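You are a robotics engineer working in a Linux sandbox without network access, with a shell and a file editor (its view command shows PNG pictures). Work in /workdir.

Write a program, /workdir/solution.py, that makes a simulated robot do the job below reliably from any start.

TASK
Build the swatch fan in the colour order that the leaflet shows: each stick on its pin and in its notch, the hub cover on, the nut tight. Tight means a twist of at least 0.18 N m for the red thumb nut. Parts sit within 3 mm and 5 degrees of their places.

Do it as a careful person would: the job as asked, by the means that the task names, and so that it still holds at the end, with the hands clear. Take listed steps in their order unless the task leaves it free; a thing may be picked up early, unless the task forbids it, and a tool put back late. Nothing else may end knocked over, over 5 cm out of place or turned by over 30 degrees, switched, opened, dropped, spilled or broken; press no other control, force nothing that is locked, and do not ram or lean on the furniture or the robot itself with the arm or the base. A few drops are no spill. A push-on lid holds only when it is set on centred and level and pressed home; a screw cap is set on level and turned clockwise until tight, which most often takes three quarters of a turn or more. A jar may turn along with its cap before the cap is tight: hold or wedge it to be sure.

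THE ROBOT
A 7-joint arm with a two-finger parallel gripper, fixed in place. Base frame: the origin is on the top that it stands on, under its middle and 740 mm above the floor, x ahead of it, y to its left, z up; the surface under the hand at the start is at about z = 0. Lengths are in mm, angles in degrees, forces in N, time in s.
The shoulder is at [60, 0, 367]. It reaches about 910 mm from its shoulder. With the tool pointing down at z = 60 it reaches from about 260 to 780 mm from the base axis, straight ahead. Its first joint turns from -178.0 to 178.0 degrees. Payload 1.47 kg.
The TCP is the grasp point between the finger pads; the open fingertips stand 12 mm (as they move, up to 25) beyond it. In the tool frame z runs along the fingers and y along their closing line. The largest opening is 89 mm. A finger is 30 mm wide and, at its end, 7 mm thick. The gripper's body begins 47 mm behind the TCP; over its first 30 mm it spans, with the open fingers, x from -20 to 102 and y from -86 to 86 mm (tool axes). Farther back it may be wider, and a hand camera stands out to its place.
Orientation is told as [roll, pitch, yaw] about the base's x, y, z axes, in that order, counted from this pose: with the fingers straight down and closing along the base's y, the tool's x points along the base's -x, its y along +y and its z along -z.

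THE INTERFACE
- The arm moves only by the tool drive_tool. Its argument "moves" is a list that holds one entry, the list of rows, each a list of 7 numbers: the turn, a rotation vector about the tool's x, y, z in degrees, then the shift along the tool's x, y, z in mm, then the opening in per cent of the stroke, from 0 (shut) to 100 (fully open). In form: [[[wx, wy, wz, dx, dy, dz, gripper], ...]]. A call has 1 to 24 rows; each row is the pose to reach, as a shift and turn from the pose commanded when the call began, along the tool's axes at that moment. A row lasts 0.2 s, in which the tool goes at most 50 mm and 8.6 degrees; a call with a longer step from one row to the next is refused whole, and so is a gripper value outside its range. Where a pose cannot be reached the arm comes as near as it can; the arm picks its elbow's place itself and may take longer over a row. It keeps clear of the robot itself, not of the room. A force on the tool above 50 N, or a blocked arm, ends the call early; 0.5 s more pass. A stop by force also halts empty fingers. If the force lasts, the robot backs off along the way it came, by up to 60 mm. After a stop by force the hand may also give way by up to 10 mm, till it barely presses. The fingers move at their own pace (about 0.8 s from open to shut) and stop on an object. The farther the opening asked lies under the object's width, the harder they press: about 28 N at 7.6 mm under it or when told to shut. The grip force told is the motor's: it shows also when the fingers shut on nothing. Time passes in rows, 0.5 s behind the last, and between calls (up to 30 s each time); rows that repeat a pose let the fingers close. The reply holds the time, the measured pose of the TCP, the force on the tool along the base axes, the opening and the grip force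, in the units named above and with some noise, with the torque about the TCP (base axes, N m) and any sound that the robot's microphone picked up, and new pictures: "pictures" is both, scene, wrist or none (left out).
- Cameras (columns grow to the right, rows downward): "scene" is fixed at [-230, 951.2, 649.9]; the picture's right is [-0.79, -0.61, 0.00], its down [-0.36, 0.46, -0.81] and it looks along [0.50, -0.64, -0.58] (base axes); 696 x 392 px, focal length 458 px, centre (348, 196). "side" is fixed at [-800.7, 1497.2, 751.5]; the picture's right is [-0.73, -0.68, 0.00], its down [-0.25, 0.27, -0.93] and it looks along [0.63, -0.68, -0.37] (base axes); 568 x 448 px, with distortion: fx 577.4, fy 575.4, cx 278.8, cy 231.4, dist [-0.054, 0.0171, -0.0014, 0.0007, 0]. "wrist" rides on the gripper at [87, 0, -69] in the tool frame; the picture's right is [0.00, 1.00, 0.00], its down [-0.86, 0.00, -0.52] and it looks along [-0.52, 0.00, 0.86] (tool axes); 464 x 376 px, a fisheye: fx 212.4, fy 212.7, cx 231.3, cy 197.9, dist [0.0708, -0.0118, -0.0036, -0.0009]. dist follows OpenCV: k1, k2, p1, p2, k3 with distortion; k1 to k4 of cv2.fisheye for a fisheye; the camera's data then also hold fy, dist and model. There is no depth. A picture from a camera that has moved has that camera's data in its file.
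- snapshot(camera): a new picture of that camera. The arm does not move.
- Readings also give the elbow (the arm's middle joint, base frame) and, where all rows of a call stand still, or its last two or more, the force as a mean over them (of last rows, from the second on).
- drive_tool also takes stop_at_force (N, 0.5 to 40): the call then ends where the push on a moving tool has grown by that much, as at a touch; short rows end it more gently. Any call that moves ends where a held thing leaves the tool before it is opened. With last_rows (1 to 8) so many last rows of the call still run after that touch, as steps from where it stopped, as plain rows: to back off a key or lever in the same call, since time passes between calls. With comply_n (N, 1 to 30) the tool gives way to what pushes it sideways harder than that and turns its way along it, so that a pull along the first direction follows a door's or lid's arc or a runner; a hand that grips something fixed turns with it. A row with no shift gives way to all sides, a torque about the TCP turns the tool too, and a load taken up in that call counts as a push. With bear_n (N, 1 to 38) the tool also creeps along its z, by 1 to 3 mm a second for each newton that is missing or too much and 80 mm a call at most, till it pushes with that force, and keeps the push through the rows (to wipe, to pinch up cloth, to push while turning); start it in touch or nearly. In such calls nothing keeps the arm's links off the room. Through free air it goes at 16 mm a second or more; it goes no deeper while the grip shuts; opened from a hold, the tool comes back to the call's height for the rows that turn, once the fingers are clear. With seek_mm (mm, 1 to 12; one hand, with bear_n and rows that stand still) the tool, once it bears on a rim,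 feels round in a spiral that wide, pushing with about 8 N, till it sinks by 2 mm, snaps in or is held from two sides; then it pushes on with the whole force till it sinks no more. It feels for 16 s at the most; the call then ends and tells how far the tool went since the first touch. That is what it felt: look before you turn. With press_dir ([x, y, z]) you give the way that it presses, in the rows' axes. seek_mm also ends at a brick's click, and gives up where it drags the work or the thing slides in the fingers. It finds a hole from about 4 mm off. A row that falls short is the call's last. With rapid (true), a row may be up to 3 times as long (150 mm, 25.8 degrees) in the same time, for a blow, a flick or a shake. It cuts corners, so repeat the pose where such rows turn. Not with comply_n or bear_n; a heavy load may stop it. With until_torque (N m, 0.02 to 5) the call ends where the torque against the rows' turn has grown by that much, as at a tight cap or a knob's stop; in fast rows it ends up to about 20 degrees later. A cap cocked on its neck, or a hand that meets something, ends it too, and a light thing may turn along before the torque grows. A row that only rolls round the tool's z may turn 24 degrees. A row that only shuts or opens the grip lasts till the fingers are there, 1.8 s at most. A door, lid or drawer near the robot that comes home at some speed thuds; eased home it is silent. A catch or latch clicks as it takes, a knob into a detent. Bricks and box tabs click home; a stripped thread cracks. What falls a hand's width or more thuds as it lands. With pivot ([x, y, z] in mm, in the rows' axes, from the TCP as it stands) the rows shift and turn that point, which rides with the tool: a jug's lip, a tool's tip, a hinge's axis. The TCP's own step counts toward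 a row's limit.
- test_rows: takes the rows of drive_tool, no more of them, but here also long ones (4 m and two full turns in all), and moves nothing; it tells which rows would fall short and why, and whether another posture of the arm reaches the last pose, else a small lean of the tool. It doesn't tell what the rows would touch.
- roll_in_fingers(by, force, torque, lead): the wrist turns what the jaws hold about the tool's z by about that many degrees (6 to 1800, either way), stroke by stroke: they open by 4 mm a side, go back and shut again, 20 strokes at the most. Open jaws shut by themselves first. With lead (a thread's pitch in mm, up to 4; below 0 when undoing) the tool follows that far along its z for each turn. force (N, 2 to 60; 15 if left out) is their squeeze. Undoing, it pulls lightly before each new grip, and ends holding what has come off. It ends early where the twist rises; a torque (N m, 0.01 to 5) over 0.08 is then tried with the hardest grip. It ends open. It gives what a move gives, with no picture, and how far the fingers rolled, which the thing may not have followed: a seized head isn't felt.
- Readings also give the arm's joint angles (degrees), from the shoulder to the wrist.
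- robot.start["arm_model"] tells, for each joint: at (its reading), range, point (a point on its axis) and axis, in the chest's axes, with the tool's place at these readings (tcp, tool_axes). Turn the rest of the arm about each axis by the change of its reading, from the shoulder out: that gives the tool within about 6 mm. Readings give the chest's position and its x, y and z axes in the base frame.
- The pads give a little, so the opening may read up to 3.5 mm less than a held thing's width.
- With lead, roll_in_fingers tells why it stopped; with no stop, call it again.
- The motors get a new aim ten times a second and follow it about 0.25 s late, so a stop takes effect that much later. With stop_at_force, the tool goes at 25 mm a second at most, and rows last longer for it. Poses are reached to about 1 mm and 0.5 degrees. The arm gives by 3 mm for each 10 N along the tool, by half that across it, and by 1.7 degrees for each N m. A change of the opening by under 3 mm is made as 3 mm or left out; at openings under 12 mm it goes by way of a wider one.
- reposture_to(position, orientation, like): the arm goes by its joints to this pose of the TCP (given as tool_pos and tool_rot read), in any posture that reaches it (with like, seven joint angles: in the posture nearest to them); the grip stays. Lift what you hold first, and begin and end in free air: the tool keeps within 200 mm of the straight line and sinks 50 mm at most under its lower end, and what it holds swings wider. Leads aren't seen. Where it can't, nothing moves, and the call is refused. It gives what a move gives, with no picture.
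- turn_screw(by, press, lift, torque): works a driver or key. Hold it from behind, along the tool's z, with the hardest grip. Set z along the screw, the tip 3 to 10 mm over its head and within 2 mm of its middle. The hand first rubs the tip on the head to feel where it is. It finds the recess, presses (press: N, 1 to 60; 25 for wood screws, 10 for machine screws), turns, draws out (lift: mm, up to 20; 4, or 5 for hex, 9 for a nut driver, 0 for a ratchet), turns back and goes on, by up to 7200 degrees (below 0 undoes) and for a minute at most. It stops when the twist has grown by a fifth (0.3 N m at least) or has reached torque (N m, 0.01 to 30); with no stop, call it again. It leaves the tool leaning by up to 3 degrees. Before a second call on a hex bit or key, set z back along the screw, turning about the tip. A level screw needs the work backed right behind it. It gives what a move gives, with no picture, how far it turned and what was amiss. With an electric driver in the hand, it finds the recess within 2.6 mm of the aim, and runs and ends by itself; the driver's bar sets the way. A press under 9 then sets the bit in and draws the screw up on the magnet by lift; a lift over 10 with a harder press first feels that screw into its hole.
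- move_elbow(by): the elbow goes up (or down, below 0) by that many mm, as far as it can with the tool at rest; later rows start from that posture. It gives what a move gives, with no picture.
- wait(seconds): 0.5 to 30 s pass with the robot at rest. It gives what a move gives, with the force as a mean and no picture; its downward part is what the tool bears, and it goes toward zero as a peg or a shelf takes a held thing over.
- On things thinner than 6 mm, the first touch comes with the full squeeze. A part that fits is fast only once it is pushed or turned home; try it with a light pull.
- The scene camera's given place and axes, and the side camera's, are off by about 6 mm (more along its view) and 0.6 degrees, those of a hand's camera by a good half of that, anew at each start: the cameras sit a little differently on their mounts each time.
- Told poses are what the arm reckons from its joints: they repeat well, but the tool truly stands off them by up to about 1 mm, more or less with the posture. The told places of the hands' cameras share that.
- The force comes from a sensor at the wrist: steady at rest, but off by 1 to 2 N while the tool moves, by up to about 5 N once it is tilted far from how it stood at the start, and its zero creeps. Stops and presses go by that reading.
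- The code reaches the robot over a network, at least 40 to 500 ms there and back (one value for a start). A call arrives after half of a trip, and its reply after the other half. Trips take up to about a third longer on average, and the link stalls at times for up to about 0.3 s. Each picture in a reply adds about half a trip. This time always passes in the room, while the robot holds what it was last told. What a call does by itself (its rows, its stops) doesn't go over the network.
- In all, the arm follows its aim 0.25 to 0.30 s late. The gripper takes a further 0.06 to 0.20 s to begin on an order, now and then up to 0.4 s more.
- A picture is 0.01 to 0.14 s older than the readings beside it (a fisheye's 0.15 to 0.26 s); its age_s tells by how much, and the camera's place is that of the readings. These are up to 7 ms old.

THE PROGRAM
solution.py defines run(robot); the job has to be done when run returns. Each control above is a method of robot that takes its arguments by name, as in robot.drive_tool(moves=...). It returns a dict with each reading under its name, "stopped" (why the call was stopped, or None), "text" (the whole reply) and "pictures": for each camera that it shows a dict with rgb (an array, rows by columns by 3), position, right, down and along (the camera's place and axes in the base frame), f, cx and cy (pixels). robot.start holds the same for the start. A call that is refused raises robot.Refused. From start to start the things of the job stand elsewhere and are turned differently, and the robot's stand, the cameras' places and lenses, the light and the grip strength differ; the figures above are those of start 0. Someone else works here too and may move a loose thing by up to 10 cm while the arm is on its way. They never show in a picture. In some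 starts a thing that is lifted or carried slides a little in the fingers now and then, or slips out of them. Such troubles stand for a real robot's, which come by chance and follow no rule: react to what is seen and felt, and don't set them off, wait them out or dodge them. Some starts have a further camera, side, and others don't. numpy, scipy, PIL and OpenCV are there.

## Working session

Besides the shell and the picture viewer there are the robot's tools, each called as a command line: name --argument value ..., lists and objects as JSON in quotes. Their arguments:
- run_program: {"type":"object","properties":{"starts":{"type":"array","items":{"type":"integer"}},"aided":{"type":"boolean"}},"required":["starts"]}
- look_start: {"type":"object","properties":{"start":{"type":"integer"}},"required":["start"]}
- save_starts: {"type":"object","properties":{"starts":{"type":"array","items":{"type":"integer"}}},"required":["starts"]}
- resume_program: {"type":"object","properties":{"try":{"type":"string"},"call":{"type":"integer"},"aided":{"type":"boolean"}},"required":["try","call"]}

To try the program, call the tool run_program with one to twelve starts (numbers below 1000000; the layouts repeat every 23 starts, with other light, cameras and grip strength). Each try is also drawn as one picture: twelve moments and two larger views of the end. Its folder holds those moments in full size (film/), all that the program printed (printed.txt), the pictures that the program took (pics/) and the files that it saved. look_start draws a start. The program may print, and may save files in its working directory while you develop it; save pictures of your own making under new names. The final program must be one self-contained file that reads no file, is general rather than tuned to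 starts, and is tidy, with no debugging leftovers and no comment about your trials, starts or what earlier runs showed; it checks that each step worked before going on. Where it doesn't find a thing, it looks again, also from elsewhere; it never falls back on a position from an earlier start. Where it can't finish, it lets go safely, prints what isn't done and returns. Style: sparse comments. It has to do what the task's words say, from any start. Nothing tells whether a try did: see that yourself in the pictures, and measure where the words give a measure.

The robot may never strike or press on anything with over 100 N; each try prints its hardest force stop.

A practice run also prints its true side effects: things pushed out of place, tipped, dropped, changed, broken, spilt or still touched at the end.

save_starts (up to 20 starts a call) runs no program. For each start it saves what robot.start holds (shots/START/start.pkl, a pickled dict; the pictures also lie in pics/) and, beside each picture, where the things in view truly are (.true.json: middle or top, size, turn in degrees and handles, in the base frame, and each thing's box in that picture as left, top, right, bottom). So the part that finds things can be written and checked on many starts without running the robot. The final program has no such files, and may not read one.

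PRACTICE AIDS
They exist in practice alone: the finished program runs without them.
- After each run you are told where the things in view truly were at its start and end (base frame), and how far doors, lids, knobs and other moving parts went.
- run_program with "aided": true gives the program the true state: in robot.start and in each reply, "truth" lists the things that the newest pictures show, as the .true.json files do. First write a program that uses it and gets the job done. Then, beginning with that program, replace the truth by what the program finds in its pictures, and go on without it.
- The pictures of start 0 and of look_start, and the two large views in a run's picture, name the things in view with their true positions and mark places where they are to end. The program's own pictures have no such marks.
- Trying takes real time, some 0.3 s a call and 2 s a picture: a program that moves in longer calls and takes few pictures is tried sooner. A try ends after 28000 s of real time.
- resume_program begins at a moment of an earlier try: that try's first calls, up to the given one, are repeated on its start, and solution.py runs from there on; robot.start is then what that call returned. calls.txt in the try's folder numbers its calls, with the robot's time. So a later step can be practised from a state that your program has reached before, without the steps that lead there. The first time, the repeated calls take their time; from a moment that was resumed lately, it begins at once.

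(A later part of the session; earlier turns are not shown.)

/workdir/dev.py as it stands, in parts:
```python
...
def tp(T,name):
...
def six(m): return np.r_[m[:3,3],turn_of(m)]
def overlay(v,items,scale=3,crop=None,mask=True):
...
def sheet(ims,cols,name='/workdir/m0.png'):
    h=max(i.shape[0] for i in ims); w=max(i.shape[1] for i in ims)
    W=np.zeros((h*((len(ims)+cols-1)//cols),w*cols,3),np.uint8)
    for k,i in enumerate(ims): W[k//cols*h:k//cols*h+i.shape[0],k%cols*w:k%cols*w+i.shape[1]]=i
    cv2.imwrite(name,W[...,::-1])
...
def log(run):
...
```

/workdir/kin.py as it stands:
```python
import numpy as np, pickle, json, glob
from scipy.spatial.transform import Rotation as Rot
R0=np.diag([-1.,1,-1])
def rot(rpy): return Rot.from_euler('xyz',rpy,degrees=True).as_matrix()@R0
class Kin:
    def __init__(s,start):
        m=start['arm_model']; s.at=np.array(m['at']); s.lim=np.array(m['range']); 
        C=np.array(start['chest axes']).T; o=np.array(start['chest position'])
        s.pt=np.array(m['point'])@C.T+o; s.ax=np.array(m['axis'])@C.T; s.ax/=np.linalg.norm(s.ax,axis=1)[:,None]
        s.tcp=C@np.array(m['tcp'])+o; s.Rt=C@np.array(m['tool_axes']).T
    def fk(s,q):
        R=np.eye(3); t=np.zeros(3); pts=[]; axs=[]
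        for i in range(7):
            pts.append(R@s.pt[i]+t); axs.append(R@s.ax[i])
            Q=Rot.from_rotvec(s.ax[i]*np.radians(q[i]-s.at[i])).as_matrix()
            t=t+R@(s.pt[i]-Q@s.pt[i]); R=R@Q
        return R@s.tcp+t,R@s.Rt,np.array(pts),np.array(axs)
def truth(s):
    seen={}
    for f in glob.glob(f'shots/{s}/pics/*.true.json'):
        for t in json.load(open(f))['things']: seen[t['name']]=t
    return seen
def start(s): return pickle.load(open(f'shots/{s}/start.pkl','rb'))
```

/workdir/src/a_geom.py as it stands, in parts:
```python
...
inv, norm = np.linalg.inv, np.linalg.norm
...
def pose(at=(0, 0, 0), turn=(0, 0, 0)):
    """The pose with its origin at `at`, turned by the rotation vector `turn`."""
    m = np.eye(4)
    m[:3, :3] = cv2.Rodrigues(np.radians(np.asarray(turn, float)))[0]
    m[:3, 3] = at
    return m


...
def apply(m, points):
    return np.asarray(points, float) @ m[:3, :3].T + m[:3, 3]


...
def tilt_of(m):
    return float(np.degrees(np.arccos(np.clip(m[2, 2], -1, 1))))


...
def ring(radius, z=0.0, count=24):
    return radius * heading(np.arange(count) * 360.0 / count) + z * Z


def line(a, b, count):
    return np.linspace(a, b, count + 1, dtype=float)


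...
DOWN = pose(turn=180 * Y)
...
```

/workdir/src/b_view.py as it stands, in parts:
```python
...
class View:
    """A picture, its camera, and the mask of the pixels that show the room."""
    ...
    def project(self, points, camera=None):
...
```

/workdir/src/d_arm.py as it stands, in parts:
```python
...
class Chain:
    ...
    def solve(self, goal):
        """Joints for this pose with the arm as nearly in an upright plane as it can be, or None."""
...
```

```bash
cd /workdir; ls shots/0 shots/0/pics; python - <<'E'
import cv2,numpy as np,glob
ims=[cv2.resize(cv2.imread(glob.glob(f'/workdir/shots/{s}/pics/*scene.png')[0]),(400,225),interpolation=cv2.INTER_AREA) for s in range(23)]
ims.append(ims[0]*0)
cv2.imwrite('/workdir/m0.png',np.vstack([np.hstack(ims[i:i+4]) for i in range(0,24,4)]))
E
```

```text
shots/0:
pics
start.pkl

shots/0/pics:
000_scene.json
000_scene.png
000_scene.true.json
000_side.json
000_side.png
000_side.true.json
000_wrist.json
000_wrist.png
000_wrist.true.json
```

View /workdir/m0.png

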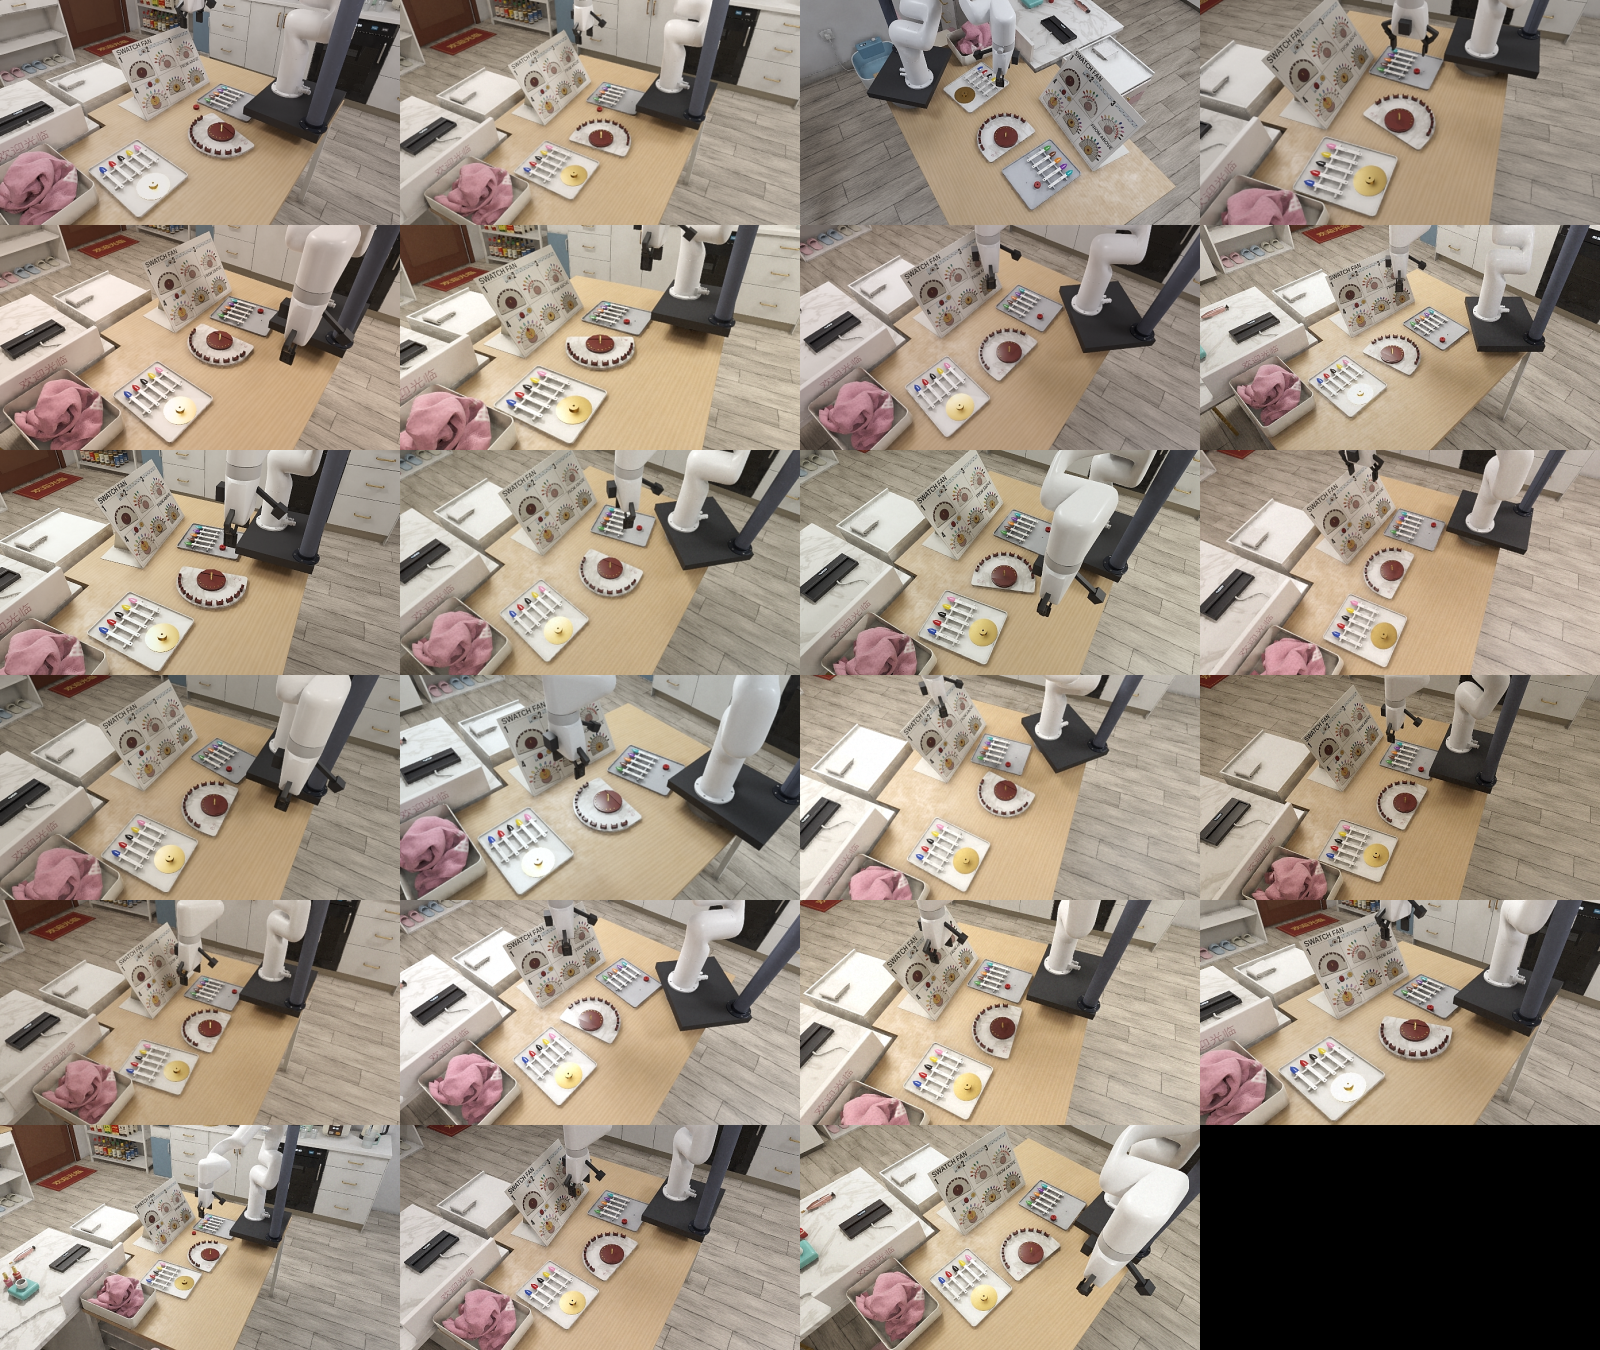

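```bash
cd /workdir; cat > t8.py <<'E'
from dev import *
V=log('011')
v=V[1]; v.pose=v.told@V[20].pose@inv(V[20].pose)@inv(V[20].told)@V[20].pose
def draw(v,zs,s=3):
    im=overlay(v,[],s,mask=False)
    for z,col in zs:
        for x in range(-200,201,50):
            pts=v.project(line((x,-200,z),(x,250,z),30)); cv2.polylines(im,[((pts+.5)*s).astype(np.int32)],False,col,1,cv2.LINE_AA)
        for y in range(-200,251,50):
            pts=v.project(line((-200,y,z),(200,y,z),30)); cv2.polylines(im,[((pts+.5)*s).astype(np.int32)],False,col,1,cv2.LINE_AA)
    return im
def ray(v,u,vv):
    g=np.stack(np.meshgrid(np.linspace(-1.6,1.6,900),np.linspace(-1.6,1.6,900)),-1).reshape(-1,2)
    r=norm(g,axis=1,keepdims=True)+1e-9; d=np.c_[g/r*np.sin(r),np.cos(r)]@v.pose[:3,:3].T
    k=norm(v.project(v.pose[:3,3]+100*d)-[u,vv],axis=1).argmin(); return v.pose[:3,3],d[k]
def tri(rs):
    A=sum(np.eye(3)-np.outer(d,d) for o,d in rs); b=sum((np.eye(3)-np.outer(d,d))@o for o,d in rs); return np.linalg.solve(A,b)
for k in (0,1,2): V[k].pose=V[k].told@inv(V[20].told)@V[20].pose
# front-left corner of the plate, top and bottom, in pictures 0,1,2
print(tri([ray(V[0],222/2,177/2),ray(V[1],(1392-928)/2,486/2),ray(V[2],696/2,(912-752)/2)]))
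print(tri([ray(V[0],240/2,176/2),ray(V[1],(1395-928)/2,467/2),ray(V[2],674/2,(913-752)/2)]))
sheet([draw(V[1],[(40,(255,0,0))],2),overlay(V[68] if 0 else log('014')[5],[],2,mask=False)],2)
E
python t8.py
```

```text
[136.26 215.3  100.88]
[138.46 217.87  75.65]
```

View /workdir/m0.png

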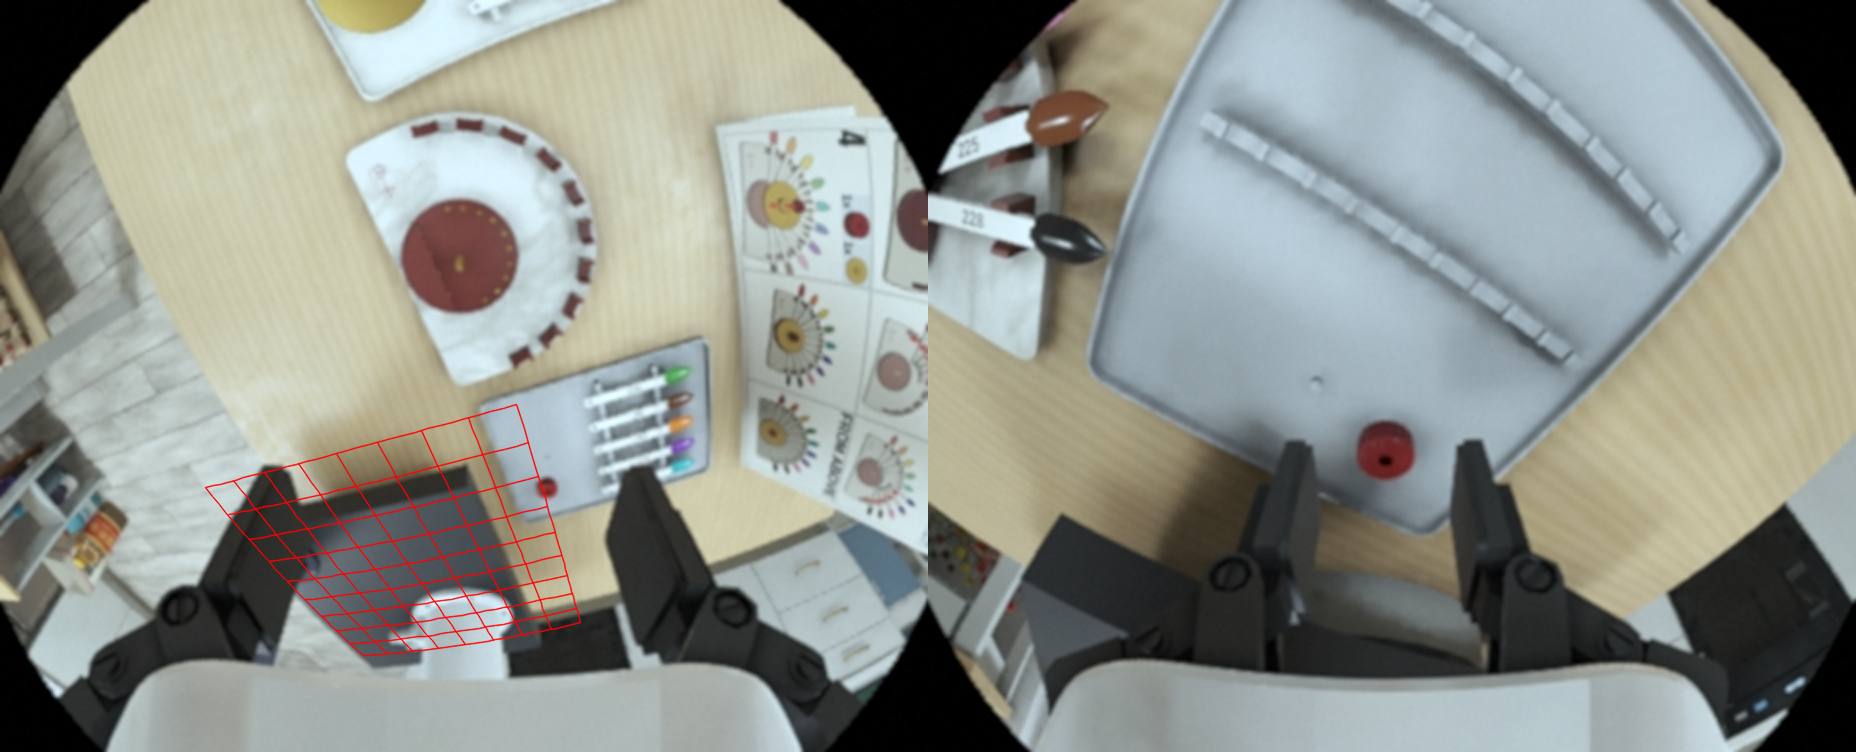

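```bash
cd /workdir; cat > t8.py <<'E'
from dev import *
ims=[]
for s in (0,2,6,9,13,14,17,19,21):
    st=start(s); v=View(st['pictures']['scene'])
    im=overlay(v,[],2,mask=False)
    for z in (100,75):
        pts=v.project(np.array([(137,216,z),(137,-100,z),(-137,-100,z),(-137,216,z)],float)); cv2.polylines(im,[((pts+.5)*2).astype(np.int32)],True,(255,0,0),1,cv2.LINE_AA)
    pts=v.project(np.array([(60,0,100),(60,0,367)],float)); cv2.polylines(im,[((pts+.5)*2).astype(np.int32)],False,(0,255,0),1,cv2.LINE_AA)
    u,w=(v.project(np.array([20,60,110.]))*2).astype(int)
    im=np.pad(im,((300,300),(300,300),(0,0)))[w+300-190:w+300+190,u+300-270:u+300+270]
    ims.append(im)
sheet(ims,3)
for s in range(23):
    T=truth(s); n=T.get('red thumb nut'); c=T.get('hub cover'); st=tp(T,'swatch stand')
    near=min((t['centre'][:2] for k,t in T.items() if 'stick' in k),key=lambda p:p[0]+abs(p[1]))
    print(s,'nut',n and n['centre'],'cover',c and c['centre'][:2],'hub',six(st)[[0,1,5]].round(),'stick',near, start(s)['tool_pos'])
E
python t8.py
```

```text
0 nut [360.0, 218.0, 7.0] cover [201.0, 626.0] hub [176. 300. -17.] stick [307.0, 13.0] [440.6, 141.5, 337.9]
1 nut [319.0, 207.0, 7.0] cover [210.0, 605.0] hub [ 214.  390. -176.] stick [331.0, 10.0] [449.4, 109.3, 302.5]
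2 nut [667.0, -338.0, 11.0] cover [257.0, 28.0] hub [ 499. -158.   51.] stick [262.0, 164.0] [459.2, -55.7, 294.5]
3 nut [167.0, -226.0, 11.0] cover [674.0, -222.0] hub [ 436. -211.   70.] stick [73.0, -313.0] [331.3, -212.7, 244.3]
4 nut [242.0, 59.0, 11.0] cover [196.0, 668.0] hub [273. 339.   1.] stick [335.0, 55.0] [-35.6, 486.4, 261.0]
5 nut [244.0, 177.0, 11.0] cover [207.0, 669.0] hub [271. 374.  26.] stick [334.0, 76.0] [120.5, 349.2, 337.4]
6 nut [241.0, -38.0, 11.0] cover [614.0, 342.0] hub [ 409.  140. -139.] stick [353.0, -90.0] [462.1, -13.7, 278.7]
7 nut [264.0, 84.0, 11.0] cover [613.0, 385.0] hub [492. 182. 147.] stick [269.0, -89.0] [463.0, 8.7, 270.3]
8 nut [218.0, 129.0, 11.0] cover [216.0, 612.0] hub [181. 335.  11.] stick [328.0, 28.0] [72.2, 442.3, 312.1]
9 nut [214.0, -82.0, 11.0] cover [622.0, 334.0] hub [394. 119. -40.] stick [350.0, -87.0] [360.8, 124.8, 305.0]
10 nut [210.0, 35.0, 11.0] cover [208.0, 602.0] hub [ 257.  367. -159.] stick [333.0, 20.0] [32.6, 529.7, 297.1]
11 nut [70.0, -205.0, 11.0] cover [667.0, -198.0] hub [ 400. -285.  178.] stick [58.0, -326.0] [242.1, -462.2, 345.4]
12 nut [238.0, 143.0, 11.0] cover [220.0, 618.0] hub [197. 356. -85.] stick [312.0, 11.0] [-39.2, 416.6, 273.9]
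13 nut [5.0, -231.0, 11.0] cover [626.0, -211.0] hub [ 309. -247.  -94.] stick [13.0, -342.0] [456.3, -249.7, 276.0]
14 nut [290.0, 48.0, 11.0] cover [624.0, 397.0] hub [363. 179. -55.] stick [365.0, -11.0] [510.2, -158.8, 263.6]
15 nut [196.0, 139.0, 11.0] cover [213.0, 623.0] hub [197. 354. -95.] stick [311.0, 17.0] [299.7, 200.7, 256.9]
16 nut [204.0, 100.0, 11.0] cover [203.0, 656.0] hub [192. 399. -86.] stick [334.0, 77.0] [259.3, 434.1, 291.8]
17 nut [173.0, -118.0, 11.0] cover [572.0, 302.0] hub [463.  82. 142.] stick [231.0, -196.0] [521.3, -47.0, 315.9]
18 nut [250.0, 127.0, 11.0] cover [218.0, 616.0] hub [190. 349. -84.] stick [338.0, 27.0] [448.4, 289.3, 281.1]
19 nut [224.0, 225.0, 11.0] cover [200.0, 671.0] hub [190. 369.  24.] stick [317.0, 72.0] [330.1, 304.2, 315.4]
20 nut [366.0, 208.0, 7.0] cover [220.0, 606.0] hub [190. 361. -92.] stick [309.0, 4.0] [251.7, 297.4, 242.3]
21 nut [221.0, 206.0, 11.0] cover [203.0, 679.0] hub [180. 409. -97.] stick [322.0, 73.0] [343.0, 376.2, 292.4]
22 nut [239.0, 198.0, 11.0] cover [213.0, 670.0] hub [201. 411. -97.] stick [343.0, 65.0] [-44.9, 516.0, 321.3]
```

View /workdir/m0.png

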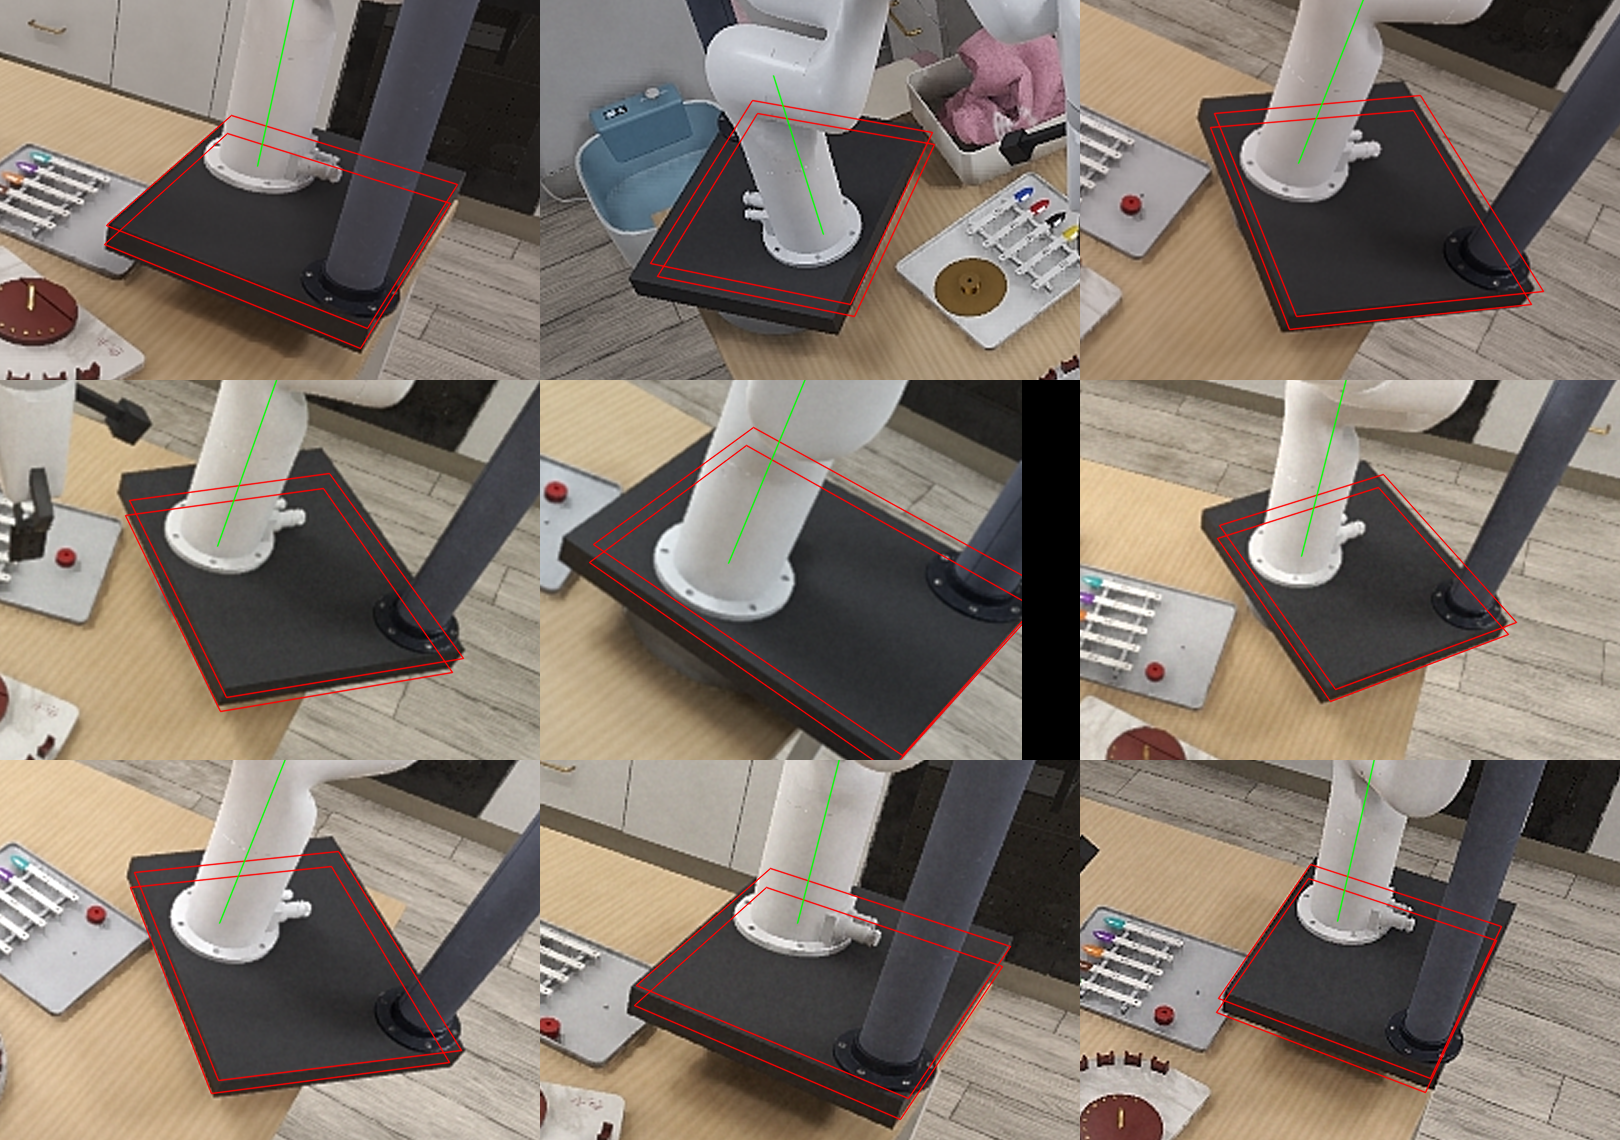

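```bash
cd /workdir; cat > t8.py <<'E'
from dev import *
V=log('011')
for i,v in enumerate(V):
    if v.held is not None and v.tag=='size_up' and i<62:
        p=apply(v.tool@v.held,57*X)
        k=min((k for k in v.truth if 'stick' in k),key=lambda k:norm(np.array(v.truth[k]['centre'])-p)); t=v.truth[k]
        print(i,k[:6],'tilt',t['tilt'],'hand',round(tilt_of(v.tool@DOWN),1),six(DOWN@v.held)[3:5].round(1),'err',(np.array(t['centre'])-p-3*Z).round(1),v.width)
ims=[]
for s in (2,9,13,3,11,17):
    st=start(s); v=View(st['pictures']['scene'])
    im=overlay(v,[],2,mask=False); im=(255*(im/255.)**0.6).astype(np.uint8)
    for z in (100,75):
        pts=v.project(np.array([(140,216,z),(140,-150,z),(-140,-150,z),(-140,216,z)],float)); cv2.polylines(im,[((pts+.5)*2).astype(np.int32)],True,(255,0,0),1,cv2.LINE_AA)
    for z in (130,250):
        pts=v.project(ring(35,z)+(-100,175,0)); cv2.polylines(im,[((pts+.5)*2).astype(np.int32)],True,(0,255,0),1,cv2.LINE_AA)
    pts=v.project(ring(110,0)+(0,0,0)); cv2.polylines(im,[((pts+.5)*2).astype(np.int32)],True,(0,0,255),1,cv2.LINE_AA)
    u,w=(v.project(np.array([20,30,110.]))*2).astype(int)
    im=np.pad(im,((300,300),(300,300),(0,0)))[w+300-190:w+300+190,u+300-270:u+300+270]
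    ims.append(im)
sheet(ims,3)
E
python t8.py
```

```text
15 red sw tilt 0 hand 7.3 [-6.4  3.3] err [ 0.6 -0.2  0.2] 11.2
16 red sw tilt 0 hand 7.0 [-6.2  3.5] err [ 0.8  0.2 -1. ] 11.2
20 orange tilt 1 hand 0.8 [-0.2  0.4] err [ 0.3  0.8 -0. ] 10.9
21 orange tilt 1 hand 0.2 [-0.2 -0.1] err [ 0.4 -0.5 -0.3] 10.9
25 yellow tilt 0 hand 0.8 [ 0.6 -0.4] err [0.8 0.  0.3] 10.9
26 yellow tilt 1 hand 0.9 [ 0.7 -0.5] err [ 0.3 -0.6 -0.2] 10.9
30 green  tilt 1 hand 0.6 [-0.3  0.6] err [ 1.   0.3 -2.1] 10.9
31 green  tilt 0 hand 1.9 [-0.2  1.7] err [ 0.6 -0.6  0.1] 10.9
35 teal s tilt 0 hand 0.6 [0.3 0.5] err [ 0.2 -0.1 -0. ] 10.9
36 teal s tilt 0 hand 0.6 [ 0.5 -0. ] err [0.2 0.1 0.4] 10.9
40 blue s tilt 2 hand 14.1 [-12.4   6.9] err [ 0.2  0.4 -0.5] 11.7
41 blue s tilt 2 hand 14.8 [-12.3   8.2] err [ 1.7  0.4 -0.9] 11.7
45 purple tilt 0 hand 0.2 [ 0.2 -0. ] err [0.6 0.5 0.4] 10.9
46 purple tilt 0 hand 0.4 [ 0.3 -0.2] err [ 0.5  0.5 -0.1] 10.9
50 pink s tilt 1 hand 0.9 [ 0.4 -0.3] err [ 0.7 -0.   0.5] 10.9
51 pink s tilt 1 hand 0.6 [ 0.4 -0.4] err [0.3 0.7 0.3] 10.9
55 brown  tilt 0 hand 0.3 [-0.4 -0. ] err [ 1.   0.1 -0.4] 10.9
56 brown  tilt 1 hand 0.9 [-0.5 -0.5] err [ 0.5  0.7 -0.5] 10.9
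60 black  tilt 0 hand 0.7 [-0.7  0.1] err [ 0.1  0.5 -0.3] 10.9
61 black  tilt 1 hand 0.5 [-0.6  0. ] err [0.3 0.5 0. ] 10.9
```

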